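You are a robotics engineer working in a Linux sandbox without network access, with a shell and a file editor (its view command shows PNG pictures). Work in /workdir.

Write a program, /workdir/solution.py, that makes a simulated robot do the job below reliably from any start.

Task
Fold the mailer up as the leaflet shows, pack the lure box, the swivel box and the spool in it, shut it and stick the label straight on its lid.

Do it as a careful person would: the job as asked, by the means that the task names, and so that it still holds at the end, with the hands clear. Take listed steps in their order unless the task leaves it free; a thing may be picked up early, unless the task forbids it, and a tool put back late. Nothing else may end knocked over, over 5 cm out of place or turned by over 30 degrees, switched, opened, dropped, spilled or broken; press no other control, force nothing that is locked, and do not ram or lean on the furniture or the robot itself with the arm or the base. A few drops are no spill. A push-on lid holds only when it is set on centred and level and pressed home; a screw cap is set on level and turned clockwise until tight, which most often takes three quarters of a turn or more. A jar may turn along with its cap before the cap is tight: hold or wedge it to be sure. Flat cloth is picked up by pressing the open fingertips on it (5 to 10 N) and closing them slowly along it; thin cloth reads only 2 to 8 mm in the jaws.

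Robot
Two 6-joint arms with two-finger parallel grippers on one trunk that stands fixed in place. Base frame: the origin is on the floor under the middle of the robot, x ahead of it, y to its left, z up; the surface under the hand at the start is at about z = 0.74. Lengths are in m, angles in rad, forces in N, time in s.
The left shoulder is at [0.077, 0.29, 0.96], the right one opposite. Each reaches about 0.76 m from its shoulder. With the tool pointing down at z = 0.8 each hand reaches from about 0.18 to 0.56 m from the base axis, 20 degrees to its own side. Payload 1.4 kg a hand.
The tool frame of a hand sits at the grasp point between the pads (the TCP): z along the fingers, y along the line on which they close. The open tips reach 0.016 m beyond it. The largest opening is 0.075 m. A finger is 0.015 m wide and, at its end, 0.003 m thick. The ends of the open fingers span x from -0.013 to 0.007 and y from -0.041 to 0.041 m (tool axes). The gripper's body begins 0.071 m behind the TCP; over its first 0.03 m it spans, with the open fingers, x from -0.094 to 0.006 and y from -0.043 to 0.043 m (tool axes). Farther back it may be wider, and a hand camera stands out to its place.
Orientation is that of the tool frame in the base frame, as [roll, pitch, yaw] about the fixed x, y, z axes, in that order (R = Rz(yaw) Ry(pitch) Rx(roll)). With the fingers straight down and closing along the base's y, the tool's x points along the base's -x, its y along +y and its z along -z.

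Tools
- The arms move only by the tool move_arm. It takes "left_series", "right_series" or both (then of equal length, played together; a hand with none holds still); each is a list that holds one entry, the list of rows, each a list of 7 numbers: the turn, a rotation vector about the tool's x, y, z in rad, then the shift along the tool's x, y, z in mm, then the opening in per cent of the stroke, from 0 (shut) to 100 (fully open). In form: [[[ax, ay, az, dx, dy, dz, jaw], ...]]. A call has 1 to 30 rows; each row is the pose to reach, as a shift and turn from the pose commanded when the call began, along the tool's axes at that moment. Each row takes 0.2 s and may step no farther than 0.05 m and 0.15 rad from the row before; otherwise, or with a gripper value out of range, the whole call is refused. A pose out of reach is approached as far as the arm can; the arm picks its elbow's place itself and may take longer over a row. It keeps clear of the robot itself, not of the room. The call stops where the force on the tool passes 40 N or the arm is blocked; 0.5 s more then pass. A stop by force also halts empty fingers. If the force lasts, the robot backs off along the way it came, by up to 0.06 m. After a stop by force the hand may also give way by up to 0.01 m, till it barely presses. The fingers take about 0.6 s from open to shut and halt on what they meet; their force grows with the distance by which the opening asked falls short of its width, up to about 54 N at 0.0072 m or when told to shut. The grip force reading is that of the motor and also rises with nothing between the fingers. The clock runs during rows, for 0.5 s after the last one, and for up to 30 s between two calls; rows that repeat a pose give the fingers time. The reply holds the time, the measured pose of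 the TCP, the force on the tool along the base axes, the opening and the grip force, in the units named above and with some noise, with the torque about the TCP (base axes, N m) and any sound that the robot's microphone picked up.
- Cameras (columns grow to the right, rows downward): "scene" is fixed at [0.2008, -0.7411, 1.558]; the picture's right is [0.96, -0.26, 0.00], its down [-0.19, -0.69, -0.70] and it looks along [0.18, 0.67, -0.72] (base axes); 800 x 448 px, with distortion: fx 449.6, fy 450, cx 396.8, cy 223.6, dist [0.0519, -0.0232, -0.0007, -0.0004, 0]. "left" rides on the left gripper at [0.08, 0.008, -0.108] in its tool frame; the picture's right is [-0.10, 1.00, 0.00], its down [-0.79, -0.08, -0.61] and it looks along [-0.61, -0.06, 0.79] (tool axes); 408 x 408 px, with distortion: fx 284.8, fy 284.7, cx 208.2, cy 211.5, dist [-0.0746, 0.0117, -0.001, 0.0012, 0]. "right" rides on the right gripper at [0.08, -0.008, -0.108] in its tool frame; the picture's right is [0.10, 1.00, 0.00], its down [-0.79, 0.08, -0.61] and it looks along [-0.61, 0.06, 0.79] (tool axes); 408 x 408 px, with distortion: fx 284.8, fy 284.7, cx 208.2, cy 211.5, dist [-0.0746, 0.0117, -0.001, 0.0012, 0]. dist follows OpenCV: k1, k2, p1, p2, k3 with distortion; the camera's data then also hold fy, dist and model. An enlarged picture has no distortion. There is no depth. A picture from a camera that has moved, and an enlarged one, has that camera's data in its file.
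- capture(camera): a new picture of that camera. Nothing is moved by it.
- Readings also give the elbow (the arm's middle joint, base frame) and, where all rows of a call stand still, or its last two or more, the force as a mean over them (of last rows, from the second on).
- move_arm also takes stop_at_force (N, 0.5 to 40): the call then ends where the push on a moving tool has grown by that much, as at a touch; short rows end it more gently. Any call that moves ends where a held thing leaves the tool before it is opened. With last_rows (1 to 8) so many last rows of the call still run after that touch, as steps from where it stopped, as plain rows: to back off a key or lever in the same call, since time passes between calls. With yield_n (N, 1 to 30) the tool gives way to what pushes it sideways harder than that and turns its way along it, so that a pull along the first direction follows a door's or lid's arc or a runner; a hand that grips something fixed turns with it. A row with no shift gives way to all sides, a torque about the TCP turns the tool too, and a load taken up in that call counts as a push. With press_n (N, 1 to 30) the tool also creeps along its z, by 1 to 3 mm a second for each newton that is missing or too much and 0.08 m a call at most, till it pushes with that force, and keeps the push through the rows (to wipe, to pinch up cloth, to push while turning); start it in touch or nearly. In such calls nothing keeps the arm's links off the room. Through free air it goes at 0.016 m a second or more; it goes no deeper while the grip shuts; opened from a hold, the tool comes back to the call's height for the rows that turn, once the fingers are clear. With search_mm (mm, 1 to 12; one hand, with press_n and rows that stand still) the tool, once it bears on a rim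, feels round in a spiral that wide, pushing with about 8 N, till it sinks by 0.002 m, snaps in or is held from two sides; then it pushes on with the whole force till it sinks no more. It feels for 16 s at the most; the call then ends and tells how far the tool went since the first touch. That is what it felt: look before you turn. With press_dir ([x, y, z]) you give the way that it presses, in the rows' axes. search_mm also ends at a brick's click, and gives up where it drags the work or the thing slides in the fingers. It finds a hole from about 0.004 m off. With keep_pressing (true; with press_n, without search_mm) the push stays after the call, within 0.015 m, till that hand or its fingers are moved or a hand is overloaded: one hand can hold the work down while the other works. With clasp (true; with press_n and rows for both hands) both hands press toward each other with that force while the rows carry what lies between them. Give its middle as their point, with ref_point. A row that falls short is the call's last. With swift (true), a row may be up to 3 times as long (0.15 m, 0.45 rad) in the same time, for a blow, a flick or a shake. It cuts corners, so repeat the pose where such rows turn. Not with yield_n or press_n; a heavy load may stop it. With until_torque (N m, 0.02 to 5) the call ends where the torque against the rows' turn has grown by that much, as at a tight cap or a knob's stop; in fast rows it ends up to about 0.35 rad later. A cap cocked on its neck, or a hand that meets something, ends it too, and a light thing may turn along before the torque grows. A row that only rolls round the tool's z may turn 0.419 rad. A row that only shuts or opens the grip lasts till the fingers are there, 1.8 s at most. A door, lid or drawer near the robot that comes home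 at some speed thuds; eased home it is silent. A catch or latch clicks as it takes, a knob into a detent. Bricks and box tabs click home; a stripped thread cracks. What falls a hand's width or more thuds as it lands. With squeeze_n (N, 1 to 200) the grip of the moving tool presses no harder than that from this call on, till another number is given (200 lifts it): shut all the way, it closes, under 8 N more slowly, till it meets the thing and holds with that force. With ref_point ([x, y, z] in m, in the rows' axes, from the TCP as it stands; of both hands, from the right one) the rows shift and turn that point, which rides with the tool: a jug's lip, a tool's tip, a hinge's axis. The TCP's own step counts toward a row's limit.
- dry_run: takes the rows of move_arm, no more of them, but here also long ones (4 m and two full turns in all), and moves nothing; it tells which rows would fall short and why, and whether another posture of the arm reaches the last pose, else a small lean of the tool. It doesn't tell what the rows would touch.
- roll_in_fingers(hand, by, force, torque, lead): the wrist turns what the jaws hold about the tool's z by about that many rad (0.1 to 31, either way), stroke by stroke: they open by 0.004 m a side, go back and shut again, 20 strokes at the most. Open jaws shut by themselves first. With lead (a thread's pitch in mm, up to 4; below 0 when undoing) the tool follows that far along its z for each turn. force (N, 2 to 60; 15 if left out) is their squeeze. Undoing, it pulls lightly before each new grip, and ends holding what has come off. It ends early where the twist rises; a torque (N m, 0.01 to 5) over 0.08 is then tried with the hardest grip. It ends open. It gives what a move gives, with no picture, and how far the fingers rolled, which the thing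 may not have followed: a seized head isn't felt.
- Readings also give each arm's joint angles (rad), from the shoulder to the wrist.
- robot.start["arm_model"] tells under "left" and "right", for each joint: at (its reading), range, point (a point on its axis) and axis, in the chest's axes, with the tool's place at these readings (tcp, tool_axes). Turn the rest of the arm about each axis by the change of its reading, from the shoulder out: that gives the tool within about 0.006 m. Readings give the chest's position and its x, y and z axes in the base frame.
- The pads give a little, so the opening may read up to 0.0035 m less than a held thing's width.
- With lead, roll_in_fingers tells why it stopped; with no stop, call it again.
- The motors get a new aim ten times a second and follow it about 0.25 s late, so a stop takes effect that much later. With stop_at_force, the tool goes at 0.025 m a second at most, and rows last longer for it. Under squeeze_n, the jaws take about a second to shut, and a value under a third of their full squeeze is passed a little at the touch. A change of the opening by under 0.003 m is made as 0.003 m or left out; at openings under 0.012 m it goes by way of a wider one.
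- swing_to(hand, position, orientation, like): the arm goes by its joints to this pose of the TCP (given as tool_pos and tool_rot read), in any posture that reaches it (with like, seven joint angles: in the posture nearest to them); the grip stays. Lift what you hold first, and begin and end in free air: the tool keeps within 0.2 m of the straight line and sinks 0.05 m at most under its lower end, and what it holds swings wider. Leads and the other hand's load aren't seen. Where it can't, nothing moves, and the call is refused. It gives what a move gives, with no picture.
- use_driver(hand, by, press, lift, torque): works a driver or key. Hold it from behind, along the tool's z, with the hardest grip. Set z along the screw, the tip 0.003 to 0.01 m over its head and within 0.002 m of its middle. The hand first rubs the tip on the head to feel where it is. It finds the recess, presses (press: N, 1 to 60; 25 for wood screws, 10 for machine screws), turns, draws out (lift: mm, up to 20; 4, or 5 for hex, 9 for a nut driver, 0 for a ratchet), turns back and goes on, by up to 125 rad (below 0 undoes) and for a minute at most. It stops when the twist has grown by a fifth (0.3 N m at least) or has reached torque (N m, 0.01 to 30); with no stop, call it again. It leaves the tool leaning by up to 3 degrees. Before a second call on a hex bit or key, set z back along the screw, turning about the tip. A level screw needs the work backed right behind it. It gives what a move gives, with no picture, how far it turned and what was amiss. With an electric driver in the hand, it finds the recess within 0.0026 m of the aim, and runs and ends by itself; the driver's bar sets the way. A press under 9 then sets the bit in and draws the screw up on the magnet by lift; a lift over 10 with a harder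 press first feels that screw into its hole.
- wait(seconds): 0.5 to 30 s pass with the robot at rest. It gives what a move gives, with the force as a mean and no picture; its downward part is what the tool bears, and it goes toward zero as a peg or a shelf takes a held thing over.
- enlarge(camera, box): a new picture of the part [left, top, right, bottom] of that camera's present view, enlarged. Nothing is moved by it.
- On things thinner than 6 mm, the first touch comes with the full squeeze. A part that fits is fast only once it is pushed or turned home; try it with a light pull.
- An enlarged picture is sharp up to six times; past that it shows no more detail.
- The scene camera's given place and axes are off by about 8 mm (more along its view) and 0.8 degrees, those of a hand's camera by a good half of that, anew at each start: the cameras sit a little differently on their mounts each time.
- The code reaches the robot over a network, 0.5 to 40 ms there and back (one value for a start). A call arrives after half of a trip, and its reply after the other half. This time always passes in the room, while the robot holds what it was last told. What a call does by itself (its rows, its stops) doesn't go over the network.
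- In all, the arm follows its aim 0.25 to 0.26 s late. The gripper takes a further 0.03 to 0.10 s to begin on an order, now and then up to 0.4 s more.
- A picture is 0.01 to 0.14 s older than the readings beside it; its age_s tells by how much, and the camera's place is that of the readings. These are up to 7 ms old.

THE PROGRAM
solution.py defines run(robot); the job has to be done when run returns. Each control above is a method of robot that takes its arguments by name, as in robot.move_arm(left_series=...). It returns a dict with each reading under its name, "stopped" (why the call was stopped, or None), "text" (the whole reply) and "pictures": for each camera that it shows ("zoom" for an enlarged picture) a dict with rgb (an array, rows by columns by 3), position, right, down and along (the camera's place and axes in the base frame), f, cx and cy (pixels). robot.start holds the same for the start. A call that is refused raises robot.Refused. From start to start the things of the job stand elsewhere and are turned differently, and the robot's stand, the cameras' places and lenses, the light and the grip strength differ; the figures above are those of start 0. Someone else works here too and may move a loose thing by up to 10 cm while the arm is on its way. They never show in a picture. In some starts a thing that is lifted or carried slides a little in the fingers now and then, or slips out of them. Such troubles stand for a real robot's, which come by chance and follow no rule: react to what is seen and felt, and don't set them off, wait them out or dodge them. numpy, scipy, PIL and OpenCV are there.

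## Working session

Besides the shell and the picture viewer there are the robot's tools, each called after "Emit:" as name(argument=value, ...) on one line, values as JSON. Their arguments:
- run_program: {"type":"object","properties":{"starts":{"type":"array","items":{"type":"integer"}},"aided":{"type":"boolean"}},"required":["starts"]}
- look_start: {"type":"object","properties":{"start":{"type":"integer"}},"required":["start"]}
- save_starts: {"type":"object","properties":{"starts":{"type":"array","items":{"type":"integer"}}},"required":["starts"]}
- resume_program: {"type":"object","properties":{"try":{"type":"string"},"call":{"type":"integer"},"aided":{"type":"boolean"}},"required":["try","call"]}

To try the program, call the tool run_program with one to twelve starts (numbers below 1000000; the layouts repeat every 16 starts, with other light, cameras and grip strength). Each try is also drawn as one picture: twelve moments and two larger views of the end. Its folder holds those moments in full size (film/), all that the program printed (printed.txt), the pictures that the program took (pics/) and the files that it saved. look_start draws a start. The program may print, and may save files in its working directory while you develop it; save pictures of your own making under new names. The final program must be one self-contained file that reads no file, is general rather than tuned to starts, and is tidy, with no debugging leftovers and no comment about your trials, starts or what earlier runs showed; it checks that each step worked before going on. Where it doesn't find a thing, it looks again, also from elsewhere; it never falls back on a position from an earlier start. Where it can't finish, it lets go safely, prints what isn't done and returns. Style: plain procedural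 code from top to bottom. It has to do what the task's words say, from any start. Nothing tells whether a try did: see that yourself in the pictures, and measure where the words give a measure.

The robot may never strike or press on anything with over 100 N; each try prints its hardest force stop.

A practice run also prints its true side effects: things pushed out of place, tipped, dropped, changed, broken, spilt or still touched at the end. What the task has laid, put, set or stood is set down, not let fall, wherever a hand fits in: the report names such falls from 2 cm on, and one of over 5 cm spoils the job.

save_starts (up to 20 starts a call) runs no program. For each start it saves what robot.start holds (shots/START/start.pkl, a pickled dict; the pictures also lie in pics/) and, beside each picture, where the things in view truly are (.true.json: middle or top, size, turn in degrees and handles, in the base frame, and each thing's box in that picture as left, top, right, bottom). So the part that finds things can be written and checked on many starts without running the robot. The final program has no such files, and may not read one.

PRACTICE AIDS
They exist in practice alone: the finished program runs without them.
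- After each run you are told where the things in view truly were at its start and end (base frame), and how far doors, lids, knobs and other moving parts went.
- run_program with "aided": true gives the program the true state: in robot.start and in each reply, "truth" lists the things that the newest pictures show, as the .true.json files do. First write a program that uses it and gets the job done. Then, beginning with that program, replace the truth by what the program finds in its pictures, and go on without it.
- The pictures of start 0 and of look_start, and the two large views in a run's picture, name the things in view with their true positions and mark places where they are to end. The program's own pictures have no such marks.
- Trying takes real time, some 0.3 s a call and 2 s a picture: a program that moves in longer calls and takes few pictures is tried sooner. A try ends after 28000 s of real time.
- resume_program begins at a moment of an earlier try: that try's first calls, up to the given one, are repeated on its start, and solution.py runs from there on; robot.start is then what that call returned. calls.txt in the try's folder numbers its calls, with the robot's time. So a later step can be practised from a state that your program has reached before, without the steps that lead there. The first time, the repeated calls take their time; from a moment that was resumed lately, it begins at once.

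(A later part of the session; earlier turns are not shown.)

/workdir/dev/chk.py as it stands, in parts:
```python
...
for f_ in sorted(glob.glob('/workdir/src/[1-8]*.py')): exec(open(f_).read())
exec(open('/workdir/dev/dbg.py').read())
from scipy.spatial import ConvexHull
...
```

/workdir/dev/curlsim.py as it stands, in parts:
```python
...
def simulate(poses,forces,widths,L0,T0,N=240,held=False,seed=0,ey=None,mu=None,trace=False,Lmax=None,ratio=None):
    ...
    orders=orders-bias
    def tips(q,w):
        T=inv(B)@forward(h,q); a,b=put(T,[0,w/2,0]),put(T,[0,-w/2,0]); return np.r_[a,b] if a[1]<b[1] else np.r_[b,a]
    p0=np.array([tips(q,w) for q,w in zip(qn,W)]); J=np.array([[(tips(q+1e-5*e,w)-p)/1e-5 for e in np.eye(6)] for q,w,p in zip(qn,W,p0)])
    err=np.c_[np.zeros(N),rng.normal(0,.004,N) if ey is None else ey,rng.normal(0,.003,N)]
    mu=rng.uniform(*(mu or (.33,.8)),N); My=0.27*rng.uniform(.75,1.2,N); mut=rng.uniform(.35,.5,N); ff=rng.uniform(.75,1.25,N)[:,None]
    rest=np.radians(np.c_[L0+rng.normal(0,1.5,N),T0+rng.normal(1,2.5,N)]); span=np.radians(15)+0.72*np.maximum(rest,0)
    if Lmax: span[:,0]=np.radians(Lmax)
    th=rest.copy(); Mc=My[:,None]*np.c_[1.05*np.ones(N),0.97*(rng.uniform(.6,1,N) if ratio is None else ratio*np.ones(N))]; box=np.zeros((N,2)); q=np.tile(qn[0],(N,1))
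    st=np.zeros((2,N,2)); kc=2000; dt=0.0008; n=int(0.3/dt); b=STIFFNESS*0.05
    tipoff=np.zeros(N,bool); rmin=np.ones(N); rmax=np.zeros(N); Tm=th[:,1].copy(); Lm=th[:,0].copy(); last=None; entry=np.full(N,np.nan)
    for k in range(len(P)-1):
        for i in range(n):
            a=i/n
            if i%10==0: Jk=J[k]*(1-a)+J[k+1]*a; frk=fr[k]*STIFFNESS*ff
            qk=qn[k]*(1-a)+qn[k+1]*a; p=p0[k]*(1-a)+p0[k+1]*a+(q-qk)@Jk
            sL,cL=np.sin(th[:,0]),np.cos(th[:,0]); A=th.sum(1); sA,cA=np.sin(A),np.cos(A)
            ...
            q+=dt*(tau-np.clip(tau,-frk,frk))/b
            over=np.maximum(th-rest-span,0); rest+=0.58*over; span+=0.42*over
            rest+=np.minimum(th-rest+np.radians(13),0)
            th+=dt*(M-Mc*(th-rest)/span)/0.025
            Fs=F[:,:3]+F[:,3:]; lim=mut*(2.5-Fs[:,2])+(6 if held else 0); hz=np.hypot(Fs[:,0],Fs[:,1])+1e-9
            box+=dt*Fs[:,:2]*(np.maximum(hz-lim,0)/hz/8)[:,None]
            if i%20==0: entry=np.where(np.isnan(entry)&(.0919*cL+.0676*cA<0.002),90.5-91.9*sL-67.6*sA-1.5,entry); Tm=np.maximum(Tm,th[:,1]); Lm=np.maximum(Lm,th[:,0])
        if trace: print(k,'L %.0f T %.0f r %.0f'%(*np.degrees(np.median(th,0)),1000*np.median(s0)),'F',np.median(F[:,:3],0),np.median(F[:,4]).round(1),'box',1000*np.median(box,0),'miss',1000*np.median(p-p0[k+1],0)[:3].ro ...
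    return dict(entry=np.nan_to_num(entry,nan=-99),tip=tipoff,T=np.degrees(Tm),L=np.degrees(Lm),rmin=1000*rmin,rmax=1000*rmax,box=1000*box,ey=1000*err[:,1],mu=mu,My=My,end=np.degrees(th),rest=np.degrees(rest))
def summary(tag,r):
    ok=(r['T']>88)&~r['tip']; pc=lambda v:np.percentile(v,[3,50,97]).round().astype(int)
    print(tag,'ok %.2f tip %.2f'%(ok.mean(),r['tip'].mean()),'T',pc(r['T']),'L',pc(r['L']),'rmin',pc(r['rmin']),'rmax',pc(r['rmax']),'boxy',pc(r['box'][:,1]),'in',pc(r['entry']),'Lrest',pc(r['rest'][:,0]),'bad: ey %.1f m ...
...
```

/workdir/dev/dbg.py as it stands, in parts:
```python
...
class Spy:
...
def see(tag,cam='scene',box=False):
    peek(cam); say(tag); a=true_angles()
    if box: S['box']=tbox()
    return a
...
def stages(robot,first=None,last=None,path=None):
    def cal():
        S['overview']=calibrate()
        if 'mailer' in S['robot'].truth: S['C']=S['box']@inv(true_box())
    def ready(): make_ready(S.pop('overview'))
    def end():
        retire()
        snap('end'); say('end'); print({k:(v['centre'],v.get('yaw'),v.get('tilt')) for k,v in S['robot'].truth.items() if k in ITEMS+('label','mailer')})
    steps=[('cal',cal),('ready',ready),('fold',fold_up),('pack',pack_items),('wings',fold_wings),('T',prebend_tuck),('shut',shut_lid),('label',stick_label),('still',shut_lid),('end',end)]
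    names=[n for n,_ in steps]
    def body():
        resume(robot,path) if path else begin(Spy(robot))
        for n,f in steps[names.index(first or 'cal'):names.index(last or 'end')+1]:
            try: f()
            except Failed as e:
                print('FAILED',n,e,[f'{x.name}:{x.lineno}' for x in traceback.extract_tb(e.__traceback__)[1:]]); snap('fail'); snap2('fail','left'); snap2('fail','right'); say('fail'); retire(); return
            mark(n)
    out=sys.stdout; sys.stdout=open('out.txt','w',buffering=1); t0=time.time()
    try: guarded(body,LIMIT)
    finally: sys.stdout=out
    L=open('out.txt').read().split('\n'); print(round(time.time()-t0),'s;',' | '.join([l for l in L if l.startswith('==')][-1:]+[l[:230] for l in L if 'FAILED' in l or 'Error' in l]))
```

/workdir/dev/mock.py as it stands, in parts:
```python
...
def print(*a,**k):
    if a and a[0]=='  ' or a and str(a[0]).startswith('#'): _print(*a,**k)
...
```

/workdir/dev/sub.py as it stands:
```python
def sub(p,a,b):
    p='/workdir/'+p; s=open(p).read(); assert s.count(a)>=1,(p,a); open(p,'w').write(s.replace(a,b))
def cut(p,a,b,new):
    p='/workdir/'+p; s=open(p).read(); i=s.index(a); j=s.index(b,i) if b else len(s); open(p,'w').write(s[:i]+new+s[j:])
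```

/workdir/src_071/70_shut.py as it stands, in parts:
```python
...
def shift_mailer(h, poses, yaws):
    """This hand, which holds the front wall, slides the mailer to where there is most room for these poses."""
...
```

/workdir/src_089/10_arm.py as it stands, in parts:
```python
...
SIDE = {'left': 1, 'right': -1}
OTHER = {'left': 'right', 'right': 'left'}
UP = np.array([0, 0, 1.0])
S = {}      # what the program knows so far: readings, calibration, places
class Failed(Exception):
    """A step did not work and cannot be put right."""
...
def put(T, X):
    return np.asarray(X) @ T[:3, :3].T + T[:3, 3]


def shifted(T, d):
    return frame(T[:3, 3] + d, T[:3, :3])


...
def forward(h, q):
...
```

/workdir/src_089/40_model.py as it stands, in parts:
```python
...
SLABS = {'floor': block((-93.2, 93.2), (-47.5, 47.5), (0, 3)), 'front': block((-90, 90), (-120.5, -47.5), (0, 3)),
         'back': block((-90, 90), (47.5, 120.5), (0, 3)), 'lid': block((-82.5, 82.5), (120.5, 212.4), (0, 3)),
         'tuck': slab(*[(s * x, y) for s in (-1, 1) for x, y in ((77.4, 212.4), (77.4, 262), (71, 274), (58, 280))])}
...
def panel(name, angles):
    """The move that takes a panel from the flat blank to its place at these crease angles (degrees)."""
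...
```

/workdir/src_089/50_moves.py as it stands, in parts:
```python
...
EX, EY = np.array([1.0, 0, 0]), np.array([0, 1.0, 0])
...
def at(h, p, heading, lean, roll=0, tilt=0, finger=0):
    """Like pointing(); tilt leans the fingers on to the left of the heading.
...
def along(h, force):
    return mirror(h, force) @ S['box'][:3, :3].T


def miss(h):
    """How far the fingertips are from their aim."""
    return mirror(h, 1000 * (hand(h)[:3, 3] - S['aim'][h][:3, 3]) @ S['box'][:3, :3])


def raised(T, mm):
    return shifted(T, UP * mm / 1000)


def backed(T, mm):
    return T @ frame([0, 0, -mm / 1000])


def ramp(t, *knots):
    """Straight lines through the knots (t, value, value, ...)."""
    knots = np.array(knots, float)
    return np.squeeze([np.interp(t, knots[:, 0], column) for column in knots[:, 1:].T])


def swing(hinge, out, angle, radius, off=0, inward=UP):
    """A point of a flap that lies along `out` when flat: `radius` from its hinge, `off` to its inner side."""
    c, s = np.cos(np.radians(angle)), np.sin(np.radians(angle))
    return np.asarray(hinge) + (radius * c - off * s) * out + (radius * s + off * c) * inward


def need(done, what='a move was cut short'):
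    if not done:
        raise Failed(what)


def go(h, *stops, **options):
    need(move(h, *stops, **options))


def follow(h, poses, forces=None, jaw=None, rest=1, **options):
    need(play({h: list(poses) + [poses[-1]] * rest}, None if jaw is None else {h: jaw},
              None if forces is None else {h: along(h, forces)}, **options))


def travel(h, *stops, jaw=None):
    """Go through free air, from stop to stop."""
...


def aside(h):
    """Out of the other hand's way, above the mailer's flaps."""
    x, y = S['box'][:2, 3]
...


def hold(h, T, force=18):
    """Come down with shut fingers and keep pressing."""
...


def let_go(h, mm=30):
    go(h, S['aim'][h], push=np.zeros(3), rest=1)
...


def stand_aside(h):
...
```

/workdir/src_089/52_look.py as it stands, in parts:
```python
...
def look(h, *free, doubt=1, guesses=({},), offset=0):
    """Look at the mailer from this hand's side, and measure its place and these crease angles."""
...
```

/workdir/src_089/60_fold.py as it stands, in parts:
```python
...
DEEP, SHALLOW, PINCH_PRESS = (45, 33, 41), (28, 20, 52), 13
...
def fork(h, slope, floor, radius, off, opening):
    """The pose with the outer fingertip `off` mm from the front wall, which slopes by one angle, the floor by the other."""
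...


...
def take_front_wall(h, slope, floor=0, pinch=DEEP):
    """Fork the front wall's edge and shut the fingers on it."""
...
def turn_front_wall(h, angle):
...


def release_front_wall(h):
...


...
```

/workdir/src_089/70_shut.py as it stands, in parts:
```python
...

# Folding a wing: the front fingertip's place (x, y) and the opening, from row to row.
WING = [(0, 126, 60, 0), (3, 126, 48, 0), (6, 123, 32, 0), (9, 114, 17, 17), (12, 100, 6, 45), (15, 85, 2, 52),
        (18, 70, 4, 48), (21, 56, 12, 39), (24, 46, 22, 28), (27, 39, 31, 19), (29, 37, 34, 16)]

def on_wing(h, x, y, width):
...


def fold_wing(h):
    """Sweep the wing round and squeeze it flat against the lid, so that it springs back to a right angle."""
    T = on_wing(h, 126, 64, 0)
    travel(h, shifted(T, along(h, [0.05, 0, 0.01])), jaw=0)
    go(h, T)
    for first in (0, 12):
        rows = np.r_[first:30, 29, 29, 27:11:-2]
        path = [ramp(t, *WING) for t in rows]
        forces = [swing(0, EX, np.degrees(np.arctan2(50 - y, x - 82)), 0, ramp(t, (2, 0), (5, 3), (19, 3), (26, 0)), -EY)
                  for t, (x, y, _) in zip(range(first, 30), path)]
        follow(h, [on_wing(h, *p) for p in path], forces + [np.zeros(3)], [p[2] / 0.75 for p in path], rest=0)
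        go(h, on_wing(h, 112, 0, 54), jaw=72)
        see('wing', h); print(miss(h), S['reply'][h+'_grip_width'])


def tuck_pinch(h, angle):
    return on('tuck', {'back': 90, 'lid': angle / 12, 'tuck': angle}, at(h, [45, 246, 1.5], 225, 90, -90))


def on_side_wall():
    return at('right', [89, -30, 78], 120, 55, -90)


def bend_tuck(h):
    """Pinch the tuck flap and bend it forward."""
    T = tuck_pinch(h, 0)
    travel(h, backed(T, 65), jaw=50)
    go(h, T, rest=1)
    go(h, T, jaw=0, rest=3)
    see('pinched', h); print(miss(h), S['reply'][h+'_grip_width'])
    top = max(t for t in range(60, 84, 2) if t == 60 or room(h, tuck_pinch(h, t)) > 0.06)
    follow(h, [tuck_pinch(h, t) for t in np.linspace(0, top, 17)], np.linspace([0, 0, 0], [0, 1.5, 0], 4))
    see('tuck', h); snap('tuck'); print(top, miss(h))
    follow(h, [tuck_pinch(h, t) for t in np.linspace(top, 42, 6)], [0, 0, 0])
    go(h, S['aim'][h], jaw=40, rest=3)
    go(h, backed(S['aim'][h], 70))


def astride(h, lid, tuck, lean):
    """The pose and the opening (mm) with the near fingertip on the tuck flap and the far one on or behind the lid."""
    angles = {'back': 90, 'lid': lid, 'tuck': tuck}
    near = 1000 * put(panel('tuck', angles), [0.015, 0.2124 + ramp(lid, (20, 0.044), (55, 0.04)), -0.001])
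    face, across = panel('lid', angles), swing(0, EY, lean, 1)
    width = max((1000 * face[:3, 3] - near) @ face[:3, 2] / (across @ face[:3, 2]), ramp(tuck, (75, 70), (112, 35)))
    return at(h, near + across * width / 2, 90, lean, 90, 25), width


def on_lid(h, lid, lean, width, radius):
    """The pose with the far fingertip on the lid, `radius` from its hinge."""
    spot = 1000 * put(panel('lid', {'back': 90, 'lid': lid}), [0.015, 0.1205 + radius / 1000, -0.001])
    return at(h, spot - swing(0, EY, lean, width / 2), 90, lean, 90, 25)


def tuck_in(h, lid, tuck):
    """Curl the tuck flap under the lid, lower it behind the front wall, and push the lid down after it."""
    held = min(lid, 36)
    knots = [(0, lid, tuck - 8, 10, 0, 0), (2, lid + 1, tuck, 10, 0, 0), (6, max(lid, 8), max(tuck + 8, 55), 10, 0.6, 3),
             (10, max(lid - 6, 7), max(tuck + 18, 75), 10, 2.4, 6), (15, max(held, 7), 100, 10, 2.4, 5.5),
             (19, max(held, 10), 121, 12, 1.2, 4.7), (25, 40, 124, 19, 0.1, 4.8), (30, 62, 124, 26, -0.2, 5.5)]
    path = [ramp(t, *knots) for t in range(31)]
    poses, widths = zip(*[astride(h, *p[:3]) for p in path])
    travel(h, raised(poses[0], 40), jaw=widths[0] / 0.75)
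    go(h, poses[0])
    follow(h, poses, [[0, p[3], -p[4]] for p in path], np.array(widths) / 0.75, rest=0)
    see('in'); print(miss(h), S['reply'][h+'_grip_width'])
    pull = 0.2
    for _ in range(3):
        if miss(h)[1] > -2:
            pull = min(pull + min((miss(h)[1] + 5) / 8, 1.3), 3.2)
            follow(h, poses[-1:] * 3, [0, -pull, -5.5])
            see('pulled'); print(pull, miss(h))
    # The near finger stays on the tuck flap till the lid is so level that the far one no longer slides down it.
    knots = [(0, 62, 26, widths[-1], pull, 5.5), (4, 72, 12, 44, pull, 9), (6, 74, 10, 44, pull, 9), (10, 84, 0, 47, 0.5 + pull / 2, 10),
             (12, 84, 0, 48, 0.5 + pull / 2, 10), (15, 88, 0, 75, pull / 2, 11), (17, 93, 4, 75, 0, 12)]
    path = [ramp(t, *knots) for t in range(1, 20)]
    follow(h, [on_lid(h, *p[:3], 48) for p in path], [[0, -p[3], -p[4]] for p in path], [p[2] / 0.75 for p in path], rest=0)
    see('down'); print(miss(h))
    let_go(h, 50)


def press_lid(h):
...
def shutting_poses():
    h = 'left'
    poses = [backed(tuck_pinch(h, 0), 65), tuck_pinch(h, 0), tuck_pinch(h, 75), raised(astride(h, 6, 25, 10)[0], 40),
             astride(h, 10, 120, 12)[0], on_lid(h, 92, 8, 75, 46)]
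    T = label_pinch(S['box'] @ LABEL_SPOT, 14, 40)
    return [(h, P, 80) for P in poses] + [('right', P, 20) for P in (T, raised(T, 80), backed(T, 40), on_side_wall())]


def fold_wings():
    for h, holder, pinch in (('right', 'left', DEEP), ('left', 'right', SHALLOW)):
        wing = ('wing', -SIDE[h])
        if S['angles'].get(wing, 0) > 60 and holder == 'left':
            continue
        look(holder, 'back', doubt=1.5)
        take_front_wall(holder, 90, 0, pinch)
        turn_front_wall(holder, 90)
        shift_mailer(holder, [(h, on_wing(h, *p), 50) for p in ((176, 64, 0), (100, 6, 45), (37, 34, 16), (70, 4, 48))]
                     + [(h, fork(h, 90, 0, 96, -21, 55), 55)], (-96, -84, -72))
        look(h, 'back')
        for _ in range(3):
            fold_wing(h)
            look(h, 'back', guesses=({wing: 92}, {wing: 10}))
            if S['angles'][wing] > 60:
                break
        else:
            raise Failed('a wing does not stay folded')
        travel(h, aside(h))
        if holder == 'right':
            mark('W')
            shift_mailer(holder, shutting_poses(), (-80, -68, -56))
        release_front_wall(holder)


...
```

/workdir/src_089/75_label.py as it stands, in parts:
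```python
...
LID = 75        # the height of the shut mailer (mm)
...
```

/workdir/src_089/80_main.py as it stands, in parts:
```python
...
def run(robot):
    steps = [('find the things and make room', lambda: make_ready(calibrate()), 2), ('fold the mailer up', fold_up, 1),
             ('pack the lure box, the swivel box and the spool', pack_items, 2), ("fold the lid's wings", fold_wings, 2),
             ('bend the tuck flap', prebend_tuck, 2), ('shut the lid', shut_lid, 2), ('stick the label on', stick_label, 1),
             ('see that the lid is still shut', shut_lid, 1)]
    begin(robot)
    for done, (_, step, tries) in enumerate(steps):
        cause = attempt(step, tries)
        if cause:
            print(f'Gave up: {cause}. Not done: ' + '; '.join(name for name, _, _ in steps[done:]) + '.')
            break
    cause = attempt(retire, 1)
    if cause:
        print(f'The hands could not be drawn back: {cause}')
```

View /tmp/m.png

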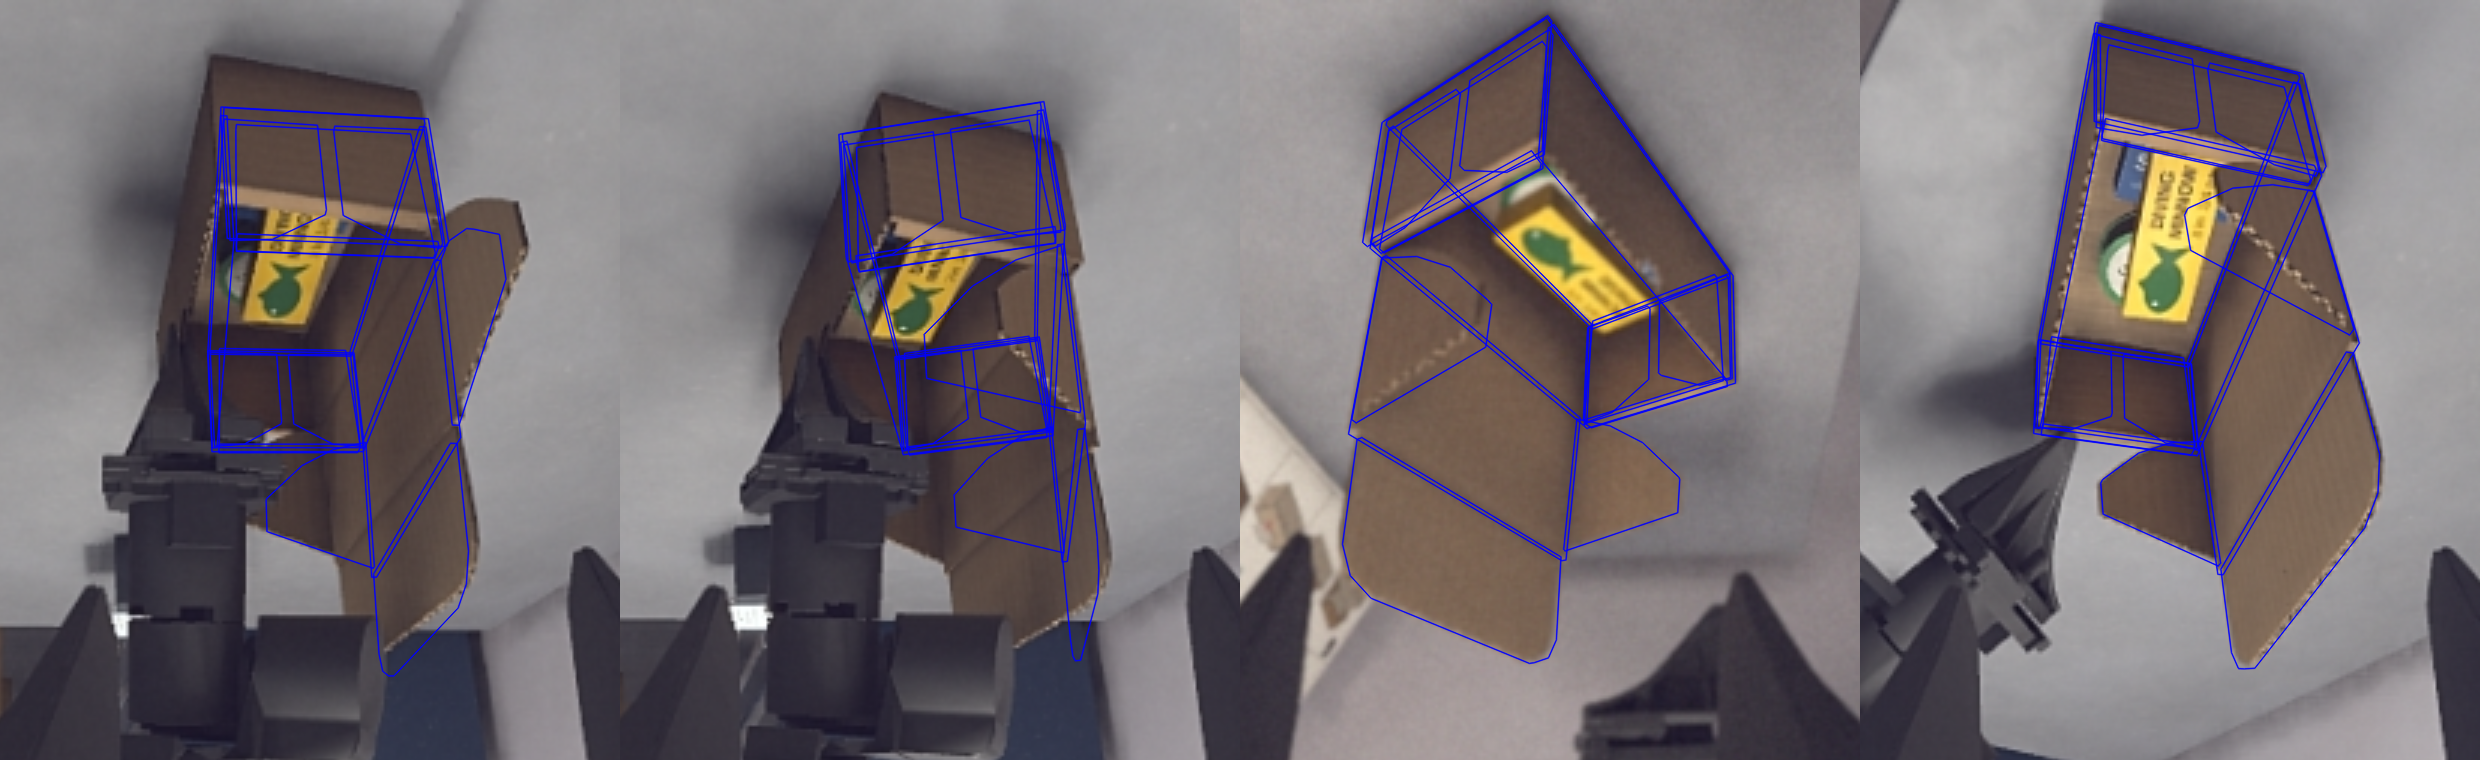

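```bash
cd /workdir; cat > /tmp/e.py <<'EOF'
exec(open('dev/sub.py').read())
f='src/70_shut.py'
sub(f,"""(9, 114, 17, 17), (12, 100, 6, 45), (15, 85, 2, 52),
        (18, 70, 4, 48), (21, 56, 12, 39), (24, 46, 22, 28),""","""(9, 114, 17, 20), (12, 100, 6, 52), (15, 85, 2, 59),
        (18, 70, 4, 55), (21, 56, 12, 42), (24, 46, 22, 28),""")
sub(f,"def fold_wing(h):","def squeeze_wing(h):")
sub(f,"go(h, on_wing(h, 112, 0, 54), jaw=72)","go(h, on_wing(h, 112, 0, 60), jaw=80)")
s=open(f).read()
a=s.index('def astride('); b=s.index('def on_lid(')
s=s[:a]+'''def on_tuck(lid, tuck, radius):
    """The point of the tuck flap's outer face that lies `radius` from its crease."""
    return 1000 * put(panel('tuck', {'back': 90, 'lid': lid, 'tuck': tuck}), [0.015, 0.2124 + radius / 1000, -0.001])


def astride(h, lid, tuck, radius, lean):
    """The pose and the opening (mm) with the near fingertip on the tuck flap and the far one on or behind the lid."""
    near, face, across = on_tuck(lid, tuck, radius), panel('lid', {'back': 90, 'lid': lid}), swing(0, EY, lean, 1)
    width = max((1000 * face[:3, 3] - near) @ face[:3, 2] / (across @ face[:3, 2]), ramp(tuck, (75, 70), (112, 33)))
    return at(h, near + across * width / 2, 90, lean, 90, 25), width


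def springiness(angle):
    """How far a crease that was left at this angle bends as a spring before it gives for good."""
    return 15 + 0.72 * max(angle, 0)


def curling(lid, tuck, top):
    """Stages (lid, tuck, radius, lean, backward and downward force) of curling the tuck flap with the near fingertip.
    The lid yields meanwhile by as much as friction can't hold it back; the fingertip has to go along, or it slips over the crease."""
    stages = []
    for angle in np.r_[tuck - 8, tuck - 4, np.linspace(tuck, top, int((top - tuck) / 4) + 2)]:
        radius, c, s = ramp(angle, (37, 55), (80, 50), (112, 45)), np.cos(np.radians(angle)), np.sin(np.radians(angle))
        on_flap = np.clip((angle - tuck) / springiness(tuck), 0, 1)
        on_hinge = on_flap * max(1 + LID / radius * (c - FRICTION * s), 0.4)
        leaning = lid + on_hinge * springiness(S['lid creased'])
        press = CREASE_MOMENT * on_flap / radius
        drag = (press * (radius + LID * c) - CREASE_MOMENT * on_hinge) / (LID * s)
        _, backward, upward = swing(0, UP, leaning + angle, -drag, press, -EY)
        stages.append((leaning, angle, radius, 10, backward, -upward))
    return stages


def run_astride(h, stages):
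    poses, widths = zip(*[astride(h, *stage[:4]) for stage in stages])
    travel(h, raised(poses[0], 40), jaw=widths[0] / 0.75)
    go(h, poses[0])
    follow(h, poses, [[0, backward, -downward] for *_, backward, downward in stages], np.array(widths) / 0.75, rest=0)
    return widths[-1]


def curl_tuck(h, lid, tuck):
    """Bend the tuck flap on past a right angle, and let it spring back."""
    stages = curling(lid, tuck, 112)
    run_astride(h, stages + stages[-1:])
    see('curled'); print(miss(h))
    back = [astride(h, *stage[:4]) for stage in curling(lid, 52, 112)[::-3]]
    follow(h, [T for T, _ in back], [0, 0, 0], [width / 0.75 for _, width in back], rest=0)
    go(h, raised(S['aim'][h], 40))


def lift_lid(h, lid, tuck):
    """Push the lid upright again by the tuck flap's end."""
    poses = [at(h, on_tuck(angle, tuck, 67) - [0, 6, 18], 90, 10, 90, 25) for angle in np.linspace(lid, -9, 16)]
    ready = shifted(poses[0], along(h, -0.02 * EY))
    travel(h, raised(ready, 70), jaw=0)
    go(h, ready)
    follow(h, poses, [0, 0.7, 0], rest=2)
    see('lifted'); print(miss(h))
    let_go(h, 60)


'''+s[b:]
a=s.index('def tuck_in('); b=s.index("    see('in')")
s=s[:a]+'''def tucking(lid, tuck):
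    stages = curling(lid, tuck, 100)
    held = min(stages[-1][0], 32)
    knots = [(0, *stages[-1]), (5, held, 124, 44, 12, 1.6, 4.2), (7, held + 4, 130, 44, 14, 1.3, 4.2), (13, 42, 132, 43, 20, 0.8, 4.5),
             (18, 62, 124, 40, 26, -0.2, 5.5)]
    return stages + [ramp(t, *knots) for t in range(1, 19)]


def tuck_in(h, lid, tuck):
    """Curl the tuck flap under the lid, lower it behind the front wall, and push the lid down after it."""
    width = run_astride(h, tucking(lid, tuck))
'''+s[b:]
s=s.replace("follow(h, poses[-1:] * 3, [0, -pull, -5.5])","follow(h, [S['aim'][h]] * 3, [0, -pull, -5.5])").replace("(0, 62, 26, widths[-1], pull, 5.5)","(0, 62, 26, width, pull, 5.5)")
s=s.replace("raised(astride(h, 6, 25, 10)[0], 40),\n             astride(h, 10, 120, 12)[0]","raised(astride(h, 6, 25, 44, 10)[0], 40),\n             astride(h, 10, 120, 44, 12)[0]")
s=s.replace("""# Folding a wing:""","""LID, CREASE_MOMENT, FRICTION = 92, 250, 0.4      # the lid's length (mm), a crease's strength (N mm), a fingertip on card
# Folding a wing:""")
a=s.index('def fold_wings(')
s=s[:a]+'''def fold_wing(h):
    """The other hand holds the front wall meanwhile. Only from its side can the wing's angle be seen well."""
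    holder, wing = OTHER[h], ('wing', -SIDE[h])
    look(holder, 'back', doubt=1.5)
    take_front_wall(holder, 90, 0, DEEP if holder == 'left' else SHALLOW)
    turn_front_wall(holder, 90)
    shift_mailer(holder, [(h, on_wing(h, *p), 50) for p in ((176, 64, 0), (100, 6, 45), (37, 34, 16), (70, 4, 48))]
                 + [(h, fork(h, 90, 0, 96, -21, 55), 55)], (-96, -84, -72))
    look(h, 'back')
    squeeze_wing(h)
    look(h, 'back', guesses=({wing: 92}, {wing: 10}))
    travel(h, aside(h))
    if h == 'left':
        shift_mailer(holder, shutting_poses(), (-80, -68, -56))
    release_front_wall(holder)
    angle, _ = look(holder, wing, 'lid', doubt=1.5, guesses=({wing: 92}, {wing: 65}, {wing: 10}))
    travel(holder, aside(holder))
    need(angle > 84, 'a wing does not stay folded')


def look_at_lid(h, *states):
    lid, tuck = look(h, 'lid', 'tuck', doubt=1.5, guesses=[dict(lid=lid, tuck=tuck) for lid, tuck in states] + [{}])
    S['lid creased'] = max(S.get('lid creased', 0), lid)
    return lid, tuck


def ready_to_tuck(lid, tuck):
    return lid < 28 and tuck > 46


def prebend_tuck():
    """One hand holds the mailer down while the other sets the lid upright and bends the tuck flap well forward."""
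    h = 'left'
    look('right', 'lid', doubt=1.5)
    travel('right', raised(backed(on_side_wall(), 30), 25), jaw=0)
    hold('right', on_side_wall(), 12)
    see('held'); print(miss('right'))
    for _ in range(6):
        lid, tuck = look_at_lid(h, (2, 0), (6, 36), (8, 58), (22, 38))
        if ready_to_tuck(lid, tuck):
            stand_aside('right')
            return
        if lid >= 28:
            lift_lid(h, lid, tuck)
        elif tuck < 22:
            bend_tuck(h)
        else:
            curl_tuck(h, lid, tuck)
    raise Failed('the tuck flap does not stay bent')


def shut_lid():
    h = 'left'
    for _ in range(5):
        lid, tuck = look_at_lid(h, (8, 58), (25, 70), (52, 36), (52, 60), (55, 110), (72, 98), (90, 90))
        if lid > 84:
            S['angles'].update(lid=90, tuck=90)
            return
        need(put(S['box'], SLABS['floor'])[:, 0].min() > S['front edge'] + 0.01, "the mailer has slid to the table's edge")
        if lid > 44 and lid + tuck > 145:
            press_lid(h)
        elif ready_to_tuck(lid, tuck):
            tuck_in(h, lid, tuck)
        else:
            travel(h, aside(h))
            prebend_tuck()
    raise Failed('the lid is not shut')
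'''
open(f,'w').write(s)
sub('src/80_main.py',"""pack_items, 2), ("fold the lid's wings", fold_wings, 2),
""","""pack_items, 2),
             ("fold the lid's right wing", lambda: fold_wing('right'), 3), ("fold the lid's left wing", lambda: fold_wing('left'), 3),
""")
sub('dev/dbg.py',"('wings',fold_wings)","('wr',lambda:fold_wing('right')),('wings',lambda:fold_wing('left'))")
EOF
python3 /tmp/e.py; python3 dev/final.py; cat > dev/c1.py <<'EOF'
exec(open('/workdir/dev/curlsim.py').read())
def conv(st):
    poses,widths=zip(*[astride('left',*s[:4]) for s in st]); return poses,[[0,s[4],-s[5]] for s in st],np.array(widths)
def tk(lid,tuck,K):
    stages = curling(lid, tuck, 100); held = min(stages[-1][0], 32)
    knots=[(0,*stages[-1])]+K(held)
    return stages+[ramp(t,*knots) for t in range(1,knots[-1][0]+1)]
S['lid creased']=7
if sys.argv[1]=='a':
  summary('curl',simulate(*conv(curling(6,37,112)),6,37,held=True))
  summary('tuck',simulate(*conv(tucking(7,56)),7,56,trace=True))
else:
  for L,T in ((12,48),(20,62),(27,65)):
    S['lid creased']=L; summary(f'tuck {L} {T}',simulate(*conv(tucking(L,T)),L,T))
  S['lid creased']=54; summary('soft curl',simulate(*conv(curling(5,36,112)),5,36,held=True,Lmax=54)); summary('soft tuck',simulate(*conv(tucking(5,56)),5,56,Lmax=54))
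  summary('soft curl, stiffer',simulate(*conv(curling(5,36,112)),5,36,held=True,Lmax=30))
EOF
python3 dev/c1.py a > /tmp/a.txt & python3 dev/c1.py b; wait; cat /tmp/a.txt; grep -n "fold_wing\|'lid'" src/6*.py dev/fk* | head
```

```text
unused [] twice {'LID'}
2168 lines; longest 137 ; semicolons []
tuck 12 48 ok 0.99 tip 0.00 T [ 91 125 136] L [48 68 84] rmin [24 35 47] rmax [47 53 61] boxy [ 0  1 30] in [-46   8  22] Lrest [19 31 40] bad: ey -0.9 mu 0.62 My 0.26
tuck 20 62 ok 1.00 tip 0.00 T [103 124 133] L [54 67 82] rmin [24 35 47] rmax [44 51 60] boxy [ 0  0 15] in [-17   9  19] Lrest [23 30 39] 
tuck 27 65 ok 1.00 tip 0.00 T [ 93 122 133] L [56 66 81] rmin [26 36 46] rmax [43 51 60] boxy [ 0  3 22] in [-25   8  21] Lrest [25 30 38] bad: ey 0.5 mu 0.59 My 0.29
soft curl ok 1.00 tip 0.00 T [104 120 128] L [39 44 49] rmin [43 49 52] rmax [48 54 62] boxy [0 0 0] in [-99 -99 -99] Lrest [2 5 8] bad: ey -7.7 mu 0.78 My 0.32
soft tuck ok 1.00 tip 0.00 T [100 126 135] L [52 66 83] rmin [24 36 48] rmax [46 52 61] boxy [ 0  0 21] in [-36  10  21] Lrest [ 3  9 19] bad: ey 1.1 mu 0.53 My 0.28
soft curl, stiffer ok 1.00 tip 0.00 T [109 121 128] L [34 40 47] rmin [45 50 53] rmax [49 55 63] boxy [0 0 0] in [-99 -99 -99] Lrest [ 4  8 13] 
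curl ok 0.99 tip 0.00 T [101 116 125] L [14 19 23] rmin [43 46 50] rmax [48 54 62] boxy [0 0 0] in [-99 -99 -99] Lrest [3 6 9] bad: ey 0.4 mu 0.38 My 0.30
0 L 7 T 57 r 51 F [0. 0. 0.] 0.0 box [0. 0.] miss [0.  0.  0.1]
1 L 7 T 57 r 51 F [0. 0. 0.] 0.0 box [0. 0.] miss [-0.1  0.6  0.6]
2 L 7 T 57 r 51 F [0. 0. 0.] 0.0 box [0. 0.] miss [0.1 0.2 0.8]
3 L 8 T 59 r 51 F [ 0.    0.   -0.28] 0.0 box [0. 0.] miss [-0.2  0.5  0.7]
4 L 9 T 63 r 51 F [-0.01  0.04 -0.6 ] 0.0 box [0. 0.] miss [-0.2  0.2  0.5]
5 L 10 T 67 r 51 F [-0.03  0.12 -0.89] 0.0 box [0. 0.] miss [-0.3  0.   0.3]
6 L 11 T 71 r 51 F [-0.05  0.24 -1.17] 0.0 box [0. 0.] miss [-0.3 -0.1  0.1]
7 L 11 T 75 r 51 F [-0.07  0.41 -1.46] 0.0 box [0. 0.] miss [-0.3 -0.3 -0.3]
8 L 12 T 80 r 51 F [-0.1   0.66 -1.76] 0.0 box [0. 0.] miss [-0.3 -0.3 -1.1]
9 L 11 T 84 r 51 F [-0.12  0.9  -2.  ] 0.0 box [0. 0.] miss [-0.3 -0.2 -1.7]
10 L 11 T 88 r 50 F [-0.18  1.19 -2.2 ] 0.0 box [0. 0.] miss [-0.4  0.2 -1.6]
11 L 10 T 92 r 50 F [-0.18  1.52 -2.41] 0.0 box [0. 0.] miss [-0.4  0.4 -1.9]
12 L 10 T 96 r 50 F [-0.16  1.9  -2.54] -0.0 box [0. 0.] miss [-0.4  1.7 -1.6]
13 L 11 T 99 r 48 F [ 0.01  2.49 -2.59] -1.0 box [0. 0.] miss [-0.3  2.5 -1.3]
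14 L 11 T 101 r 47 F [ 0.09  2.83 -2.63] -1.2 box [0. 0.] miss [-0.3  2.7 -0.4]
15 L 11 T 105 r 47 F [ 0.1   3.27 -2.65] -1.5 box [0. 0.] miss [-0.3  1.9  0.5]
16 L 12 T 108 r 46 F [ 0.09  3.7  -2.57] -1.9 box [0. 0.] miss [-0.2  1.1  1. ]
17 L 12 T 112 r 45 F [ 0.13  4.09 -2.47] -2.3 box [0. 0.] miss [-0.2  0.5  1.7]
18 L 12 T 115 r 45 F [ 0.17  4.46 -2.32] -2.7 box [0. 0.] miss [-0.1 -0.1  1.6]
19 L 12 T 120 r 45 F [ 0.19  4.72 -2.07] -3.2 box [0. 0.] miss [-0.1 -0.5  1.5]
20 L 13 T 125 r 45 F [ 0.15  4.21 -2.04] -3.0 box [0. 0.] miss [-0.1  0.3  0.4]
21 L 14 T 127 r 46 F [ 0.24  4.24 -1.91] -3.2 box [0. 0.] miss [-0.   0.9  1.4]
22 L 16 T 129 r 46 F [ 0.35  3.93 -2.  ] -3.0 box [0. 0.] miss [0.1 2.6 2.9]
23 L 19 T 129 r 46 F [ 0.5   3.81 -2.15] -2.9 box [0. 0.] miss [0.2 3.5 4.2]
24 L 22 T 130 r 47 F [ 0.64  3.6  -2.36] -2.8 box [0. 0.] miss [0.3 4.2 5.4]
25 L 24 T 130 r 47 F [ 0.77  3.42 -2.56] -2.7 box [0. 0.] miss [0.5 4.7 6.5]
26 L 27 T 131 r 48 F [ 0.86  3.34 -2.64] -2.6 box [0. 0.] miss [0.6 5.1 7.5]
27 L 30 T 131 r 48 F [ 0.88  3.39 -2.47] -2.6 box [0. 0.] miss [0.8 4.7 7.8]
28 L 36 T 129 r 48 F [ 0.8   3.45 -1.73] -2.5 box [0. 0.] miss [0.8 3.1 6.9]
29 L 41 T 126 r 47 F [ 0.74  3.57 -0.86] -2.3 box [0. 0.] miss [0.8 1.4 6.4]
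30 L 46 T 123 r 47 F [ 0.62  3.6  -0.04] -2.0 box [0. 0.] miss [ 0.8 -0.1  5.7]
31 L 51 T 120 r 46 F [0.48 3.45 0.62] -1.6 box [0. 0.] miss [ 0.8 -2.   4.7]
32 L 55 T 116 r 45 F [0.35 3.21 0.93] -1.0 box [0. 0.] miss [ 0.7 -4.7  3.8]
33 L 58 T 114 r 43 F [0.1  3.35 1.04] -1.1 box [0. 0.] miss [ 0.5 -6.2  2. ]
tuck ok 1.00 tip 0.00 T [120 131 141] L [37 58 80] rmin [25 42 48] rmax [48 54 64] boxy [-1  0  5] in [-99  12  23] Lrest [13 25 38] 
src/65_pack.py:63:    look('left', 'back', 'lid', doubt=1.5)
```

```bash
cd /workdir; sed -i 's/^LID, CREASE_MOMENT/LID_LENGTH, CREASE_MOMENT/; s/1 + LID \/ radius/1 + LID_LENGTH \/ radius/; s/(radius + LID \* c)/(radius + LID_LENGTH * c)/; s/(LID \* s)/(LID_LENGTH * s)/' src/70_shut.py; python3 dev/final.py; python3 - <<'EOF'
s=open('dev/curlsim.py').read()
s=s.replace("return dict(entry=","return dict(ez=1000*err[:,2],mut=mut,ratio=Mc[:,1]/Mc[:,0],ff=ff[:,0],T0=T00,entry=").replace("th=rest.copy();","th=rest.copy(); T00=np.degrees(rest[:,1]);")
s+='''
def conv(st):
    poses,widths=zip(*[astride('left',*s[:4]) for s in st]); return poses,[[0,s[4],-s[5]] for s in st],np.array(widths)
def tk(lid,tuck,K,top=100):
    stages = curling(lid, tuck, top); held = min(stages[-1][0], 32)
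    knots=[(0,*stages[-1])]+K(held)
    return stages+[ramp(t,*knots) for t in range(1,knots[-1][0]+1)]
def ent(tag,r):
    e=r['entry']; got=e>-98; bad=got&(e<0)
    print(tag,'bad %.3f none %.3f'%(bad.mean(),1-got.mean()),np.percentile(e[got],[3,10,50,97]).round(),'Tmax',np.percentile(r['T'],[3,50,97]).round(),'boxy',np.percentile(r['box'][:,1],[3,50,97]).round(),'|',' '.join('%s %.2f'%(k,r[k][bad].mean()) for k in ('ey','ez','mu','My','mut','ratio')) if bad.any() else '',flush=True)
'''
open('dev/curlsim.py','w').write(s)
EOF
cat > dev/c1.py <<'EOF'
exec(open('/workdir/dev/curlsim.py').read())
S['lid creased']=7
E=(18, 62, 124, 40, 26, -0.2, 5.5)
V={'now':lambda h:[(5,h,124,44,12,1.6,4.2),(7,h+4,130,44,14,1.3,4.2),(13,42,132,43,20,.8,4.5),E],
'fy-':lambda h:[(5,h,124,44,12,1.0,4.2),(7,h+4,130,44,14,.6,4.2),(13,42,132,43,20,.1,4.8),E],
'fz+':lambda h:[(5,h,124,44,12,1.6,5),(7,h+4,130,44,14,1.3,5.2),(13,42,132,43,20,.8,5.5),E],
'r48':lambda h:[(5,h,124,47,12,1.6,4.6),(7,h+4,130,47,14,1.3,4.6),(13,42,132,47,20,.6,5),E],
'T138':lambda h:[(5,h,124,44,12,1.6,4.6),(7,h+4,132,44,14,1.3,4.6),(13,42,138,43,20,.6,5),E],
'lean':lambda h:[(5,h,124,44,12,1.6,4.6),(7,h+4,130,44,12,1.3,4.6),(13,42,132,43,12,.6,5),E],
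'lean+':lambda h:[(5,h,124,44,10,1.6,4.6),(7,h+4,130,44,12,1.3,4.6),(13,42,132,43,28,.6,5),(18,62,124,40,30,-.2,5.5)],
'lean0':lambda h:[(5,h,124,44,2,1.6,4.6),(7,h+4,130,44,2,1.3,4.6),(13,42,132,43,20,.6,5),E],
'late':lambda h:[(5,h,124,44,12,1.6,4.6),(7,h+4,130,44,14,1.3,4.6),(13,42,132,43,20,.6,5),(15,50,132,42,23,.4,5.2),E],
'old':lambda h:[(4,h,121,44,12,1.2,4.7),(10,40,124,42,19,.1,4.8),(15,62,124,40,26,-.2,5.5)]}
for k in list(V)[int(sys.argv[1])::2]: ent(k,simulate(*conv(tk(7,56,V[k])),7,56,N=400))
EOF
python3 dev/c1.py 0 > /tmp/a.txt & python3 dev/c1.py 1; wait; cat /tmp/a.txt
```

```text
unused [] twice set()
2168 lines; longest 137 ; semicolons []
fy- bad 0.142 none 0.007 [-11.  -2.  10.  22.] Tmax [115. 128. 138.] boxy [-1.  0.  8.] | ey -3.69 ez 1.25 mu 0.61 My 0.29 mut 0.42 ratio 0.83
r48 bad 0.020 none 0.142 [ 0.  5. 13. 23.] Tmax [122. 130. 142.] boxy [-1.  0.  2.] | ey -4.28 ez 1.04 mu 0.63 My 0.30 mut 0.43 ratio 0.87
lean bad 0.040 none 0.142 [-2.  3. 13. 24.] Tmax [119. 132. 142.] boxy [-1.  0.  0.] | ey -3.12 ez 1.88 mu 0.63 My 0.31 mut 0.42 ratio 0.86
lean0 bad 0.048 none 0.030 [-2.  4. 15. 24.] Tmax [120. 133. 142.] boxy [-1.  0.  4.] | ey -3.29 ez 1.80 mu 0.65 My 0.31 mut 0.42 ratio 0.86
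old bad 0.422 none 0.005 [-22. -15.   3.  14.] Tmax [110. 122. 130.] boxy [ 0.  1. 12.] | ey -2.71 ez 0.64 mu 0.58 My 0.27 mut 0.42 ratio 0.80
now bad 0.060 none 0.035 [-4.  2. 12. 23.] Tmax [120. 131. 141.] boxy [-1.  0.  5.] | ey -4.29 ez 1.37 mu 0.64 My 0.29 mut 0.42 ratio 0.84
fz+ bad 0.058 none 0.020 [-3.  3. 13. 24.] Tmax [120. 131. 141.] boxy [-1.  0.  5.] | ey -4.36 ez 1.28 mu 0.65 My 0.30 mut 0.42 ratio 0.84
T138 bad 0.015 none 0.052 [ 3.  8. 16. 25.] Tmax [126. 136. 145.] boxy [-1.  0.  3.] | ey -4.70 ez 1.90 mu 0.70 My 0.30 mut 0.42 ratio 0.86
lean+ bad 0.060 none 0.002 [-4.  3. 13. 23.] Tmax [119. 131. 139.] boxy [0. 0. 8.] | ey -5.10 ez 1.28 mu 0.65 My 0.30 mut 0.42 ratio 0.83
late bad 0.048 none 0.040 [-2.  5. 14. 25.] Tmax [119. 131. 142.] boxy [-1.  0.  5.] | ey -4.75 ez 1.19 mu 0.65 My 0.29 mut 0.42 ratio 0.84
```

```bash
cd /workdir; python3 - <<'EOF'
exec(open('dev/sub.py').read())
sub('src/70_shut.py',"""(5, held, 124, 44, 12, 1.6, 4.2), (7, held + 4, 130, 44, 14, 1.3, 4.2), (13, 42, 132, 43, 20, 0.8, 4.5),
             (18, 62,""","""(5, held, 124, 45, 12, 1.6, 4.6), (7, held + 4, 130, 45, 13, 1.3, 4.6), (13, 42, 134, 44, 20, 0.7, 5),
             (18, 62,""")
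EOF
cat dev/fk.sh; cat $(grep -o "dev/[a-z0-9_]*\.py" dev/fk.sh | sort -u | grep -v "final\|off") | cut -c1-220 | head -90
```

```text
#!/bin/bash
# fk.sh "1 2 3" "4 5 6"
cd /workdir; i=0; for k in "$@"; do i=$((i+1)); timeout 500 python3 dev/fake.py $k > /tmp/fk$i.txt 2>&1 & done; wait
for j in $(seq $i); do cat /tmp/fk$j.txt; done | sed -E 's/([0-9]\.[0-9]{2})[0-9]{6,}/\1/g; s/    shift//; s/ease/e/' | tr '\n' '|' | sed 's/    goal/\n goal/g' | cut -c1-${W:-700}; echo
# kinematic dry run of the later stages on saved layouts
exec(open('/workdir/dev/off.py').read())
import inspect,collections
REC=collections.OrderedDict()
def where():
    st=[f.function for f in inspect.stack(0)[2:] if f.function not in ('go','move','follow','travel','play','grip','both','<listcomp>','<module>','body','dryrun','need')]
    return st[0] if st else '?'
def play(paths,jaw=None,push=None,**o):
    TRAV='travel' in [f.function for f in inspect.stack(0)[1:4]]
    w=where(); cur=dict(S['aim']); S['clicks']+= w=='hold'
    n=max(len(p) for p in paths.values())
    for h,p in paths.items():
        j=np.ravel((jaw or {}).get(h,S['jaw'][h])); 
        for i,T in enumerate(p):
            q=joints_for(h,T)-S['offset'][h]; m=np.degrees(np.minimum(q-LIMITS[:,0],LIMITS[:,1]-q))
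            O=paths[OTHER[h]][min(i,len(paths[OTHER[h]])-1)] if OTHER[h] in paths else S['aim'][OTHER[h]]
            X=hand_points(T,j[min(i,len(j)-1)]); 
            if i==0: but=tuple(n for n in S['place'] if (n=='open mailer' and not (w in ('pick','set_aside') or TRAV and w=='carry_in')) or (n in ITEMS and w in('pick','carry_in','set_aside')) or (n=='feeder' and w=='tak
            r=REC.setdefault((w,h[0]),dict(room=(99,0),ap=999,cl=999,z=999,rows=0))
            r['room']=min(r['room'],(round(m.min()),int(m.argmin())+1)); r['ap']=min(r['ap'],round(1000*apart_(h,T,O))); r['cl']=min(r['cl'],round(1000*clearance(X,but).min())); r['z']=min(r['z'],round(1000*(put(T,BODY)[
        r['rows']+=len(p)+3
        if os.environ.get('V') and w in os.environ['V'].split(','):
            T=p[-1]; X=hand_points(T,j[-1]); c=clearance(X,but); q=joints_for(h,T)-S['offset'][h]; O=S['aim'][OTHER[h]]
            aps=[round(1000*apart_(h,P,O)) for P in p]; rm=[round(np.degrees(room(h,P))) for P in p]; cl=[round(1000*clearance(hand_points(P,j[-1]),but).min()) for P in p]
            if min(aps)<5 or min(rm)<4 or min(cl)<3: _print('  ',w,h[0],inspect.stack(0)[2].function,inspect.stack(0)[3].function,'tip',(T[:3,3]*1000).round(),'q',np.degrees(q).round(),'ap',min(aps),aps[-1],np.argmin(aps
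        S['jaw'][h]=j[-1]
    for h,p in paths.items(): S['aim'][h]=p[-1]
    return True
def reachable(p): return True
def hand(h): return S['aim'][h]
class Reply(dict):
    def __getitem__(s,k):
        if k=='text': return 'click'
        if k.endswith('width'): return S.get('w',0.0085)
        return 0
def see(*a,**k): pass
snap2=snap=mark=see
_print=print
def print(*a,**k):
    if a and isinstance(a[0],str) and a[0] in('shift','goal')+tuple(os.environ.get('P','#').split(',')): _print('   ',*a, *([{n:(T[:2,3]*1000).round() for n,T in S['place'].items()}] if os.environ.get('I') else []))
def picture(h): return dict(camera=h)
def held_label(pic,angles): return hand("right") @ inv(label_pinch(np.eye(4), *angles)) @ label_bend(np.eye(4), angles[1])
def fit_mailer(pic,free,doubt,guesses):
    if len(guesses)>2: S['g']=S.get('g',-3)+3; S['angles'].update(guesses[min(S['g'],5)])
    else: S['angles'].update(guesses[0])
    if 'tuck' in free and len(guesses)==1: pass
    for n in free: S['angles'].setdefault(n,0)
    if 'back' in free and S['angles']['back']<80: S['angles']['back']=34 if S['tipped'] else 25
    return True
def find_best(pics,name,z=0): return S['place'].get(name) if name in ITEMS else (S['place']['feeder'] if z==FEEDER_TOP else S['box']@LABEL_SPOT)
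def front_ear_shade(h): return 0.8*(('front ear',-SIDE[h]) in S['angles'])
def is_packed(name):
    heading = np.degrees(yaw_of(S['box'])); view('left', put(S['box'], [0, -0.01, 0.02]), heading + np.array([15, 30, 45]), (10, 18, 26), 0.37, 0.55); return True
_pick=pick
def pick(name,f):
    S['w']=SIZES[name][1]/1000; r=_pick(name,f); S['w']=0.0085; return r
_tl=take_label
def dryrun(k):
    global find_best
    REC.clear(); tr=use(k); S.update(held={},pinch={h:DEEP for h in HANDS},angles={},tipped=False); S.setdefault('grey',{})
    fb=find_best; find_best=REAL; map_table(S['overview']); find_best=fb
    S['reply']=Reply(); S['g']=-3; S['clicks']=0; S['robot']=type('R',(),dict(start={'left_tool_pos':[1e-4*k+1e-6]}))
    for n in ITEMS: S['place'].setdefault(n,tr.get(n))
    if 'feeder' not in S['place']:
        L=tr['label']; L=flat(*L[:2,3],yaw_of(L),FEEDER_TOP); S['place']['feeder']=L if L[0,1]>0 else L@frame(R=turn(2,np.pi))
    g=globals(); mt=g['map_table']; g['map_table']=lambda o:None
    try:
        make_ready(None); fold_up()
        for n in ITEMS: pack(n)
        fold_wings(); prebend_tuck(); shut_lid(); S['w']=0.0002; stick_label()
        for h in HANDS: travel(h,parked(h))
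    except Failed as e: _print('FAILED',e)
    g['map_table']=mt
    _print(k,'rows',sum(r['rows'] for r in REC.values()),'; '.join(f"{w}.{h} "+' '.join(f'{a}={r[a]}' for a,bad in (('room',r['room'][0]<4),('ap',r['ap']<5),('cl',r['cl']<3),('z',r['z']<8)) if bad) for (w,h),r in REC.ite
src=open('/workdir/src/35_things.py').read(); ns={}
exec(src[src.index('def find_best'):src.index('def map_table')].replace('def find_best','def REAL'))
for k in map(int,sys.argv[1:]): dryrun(k)
```

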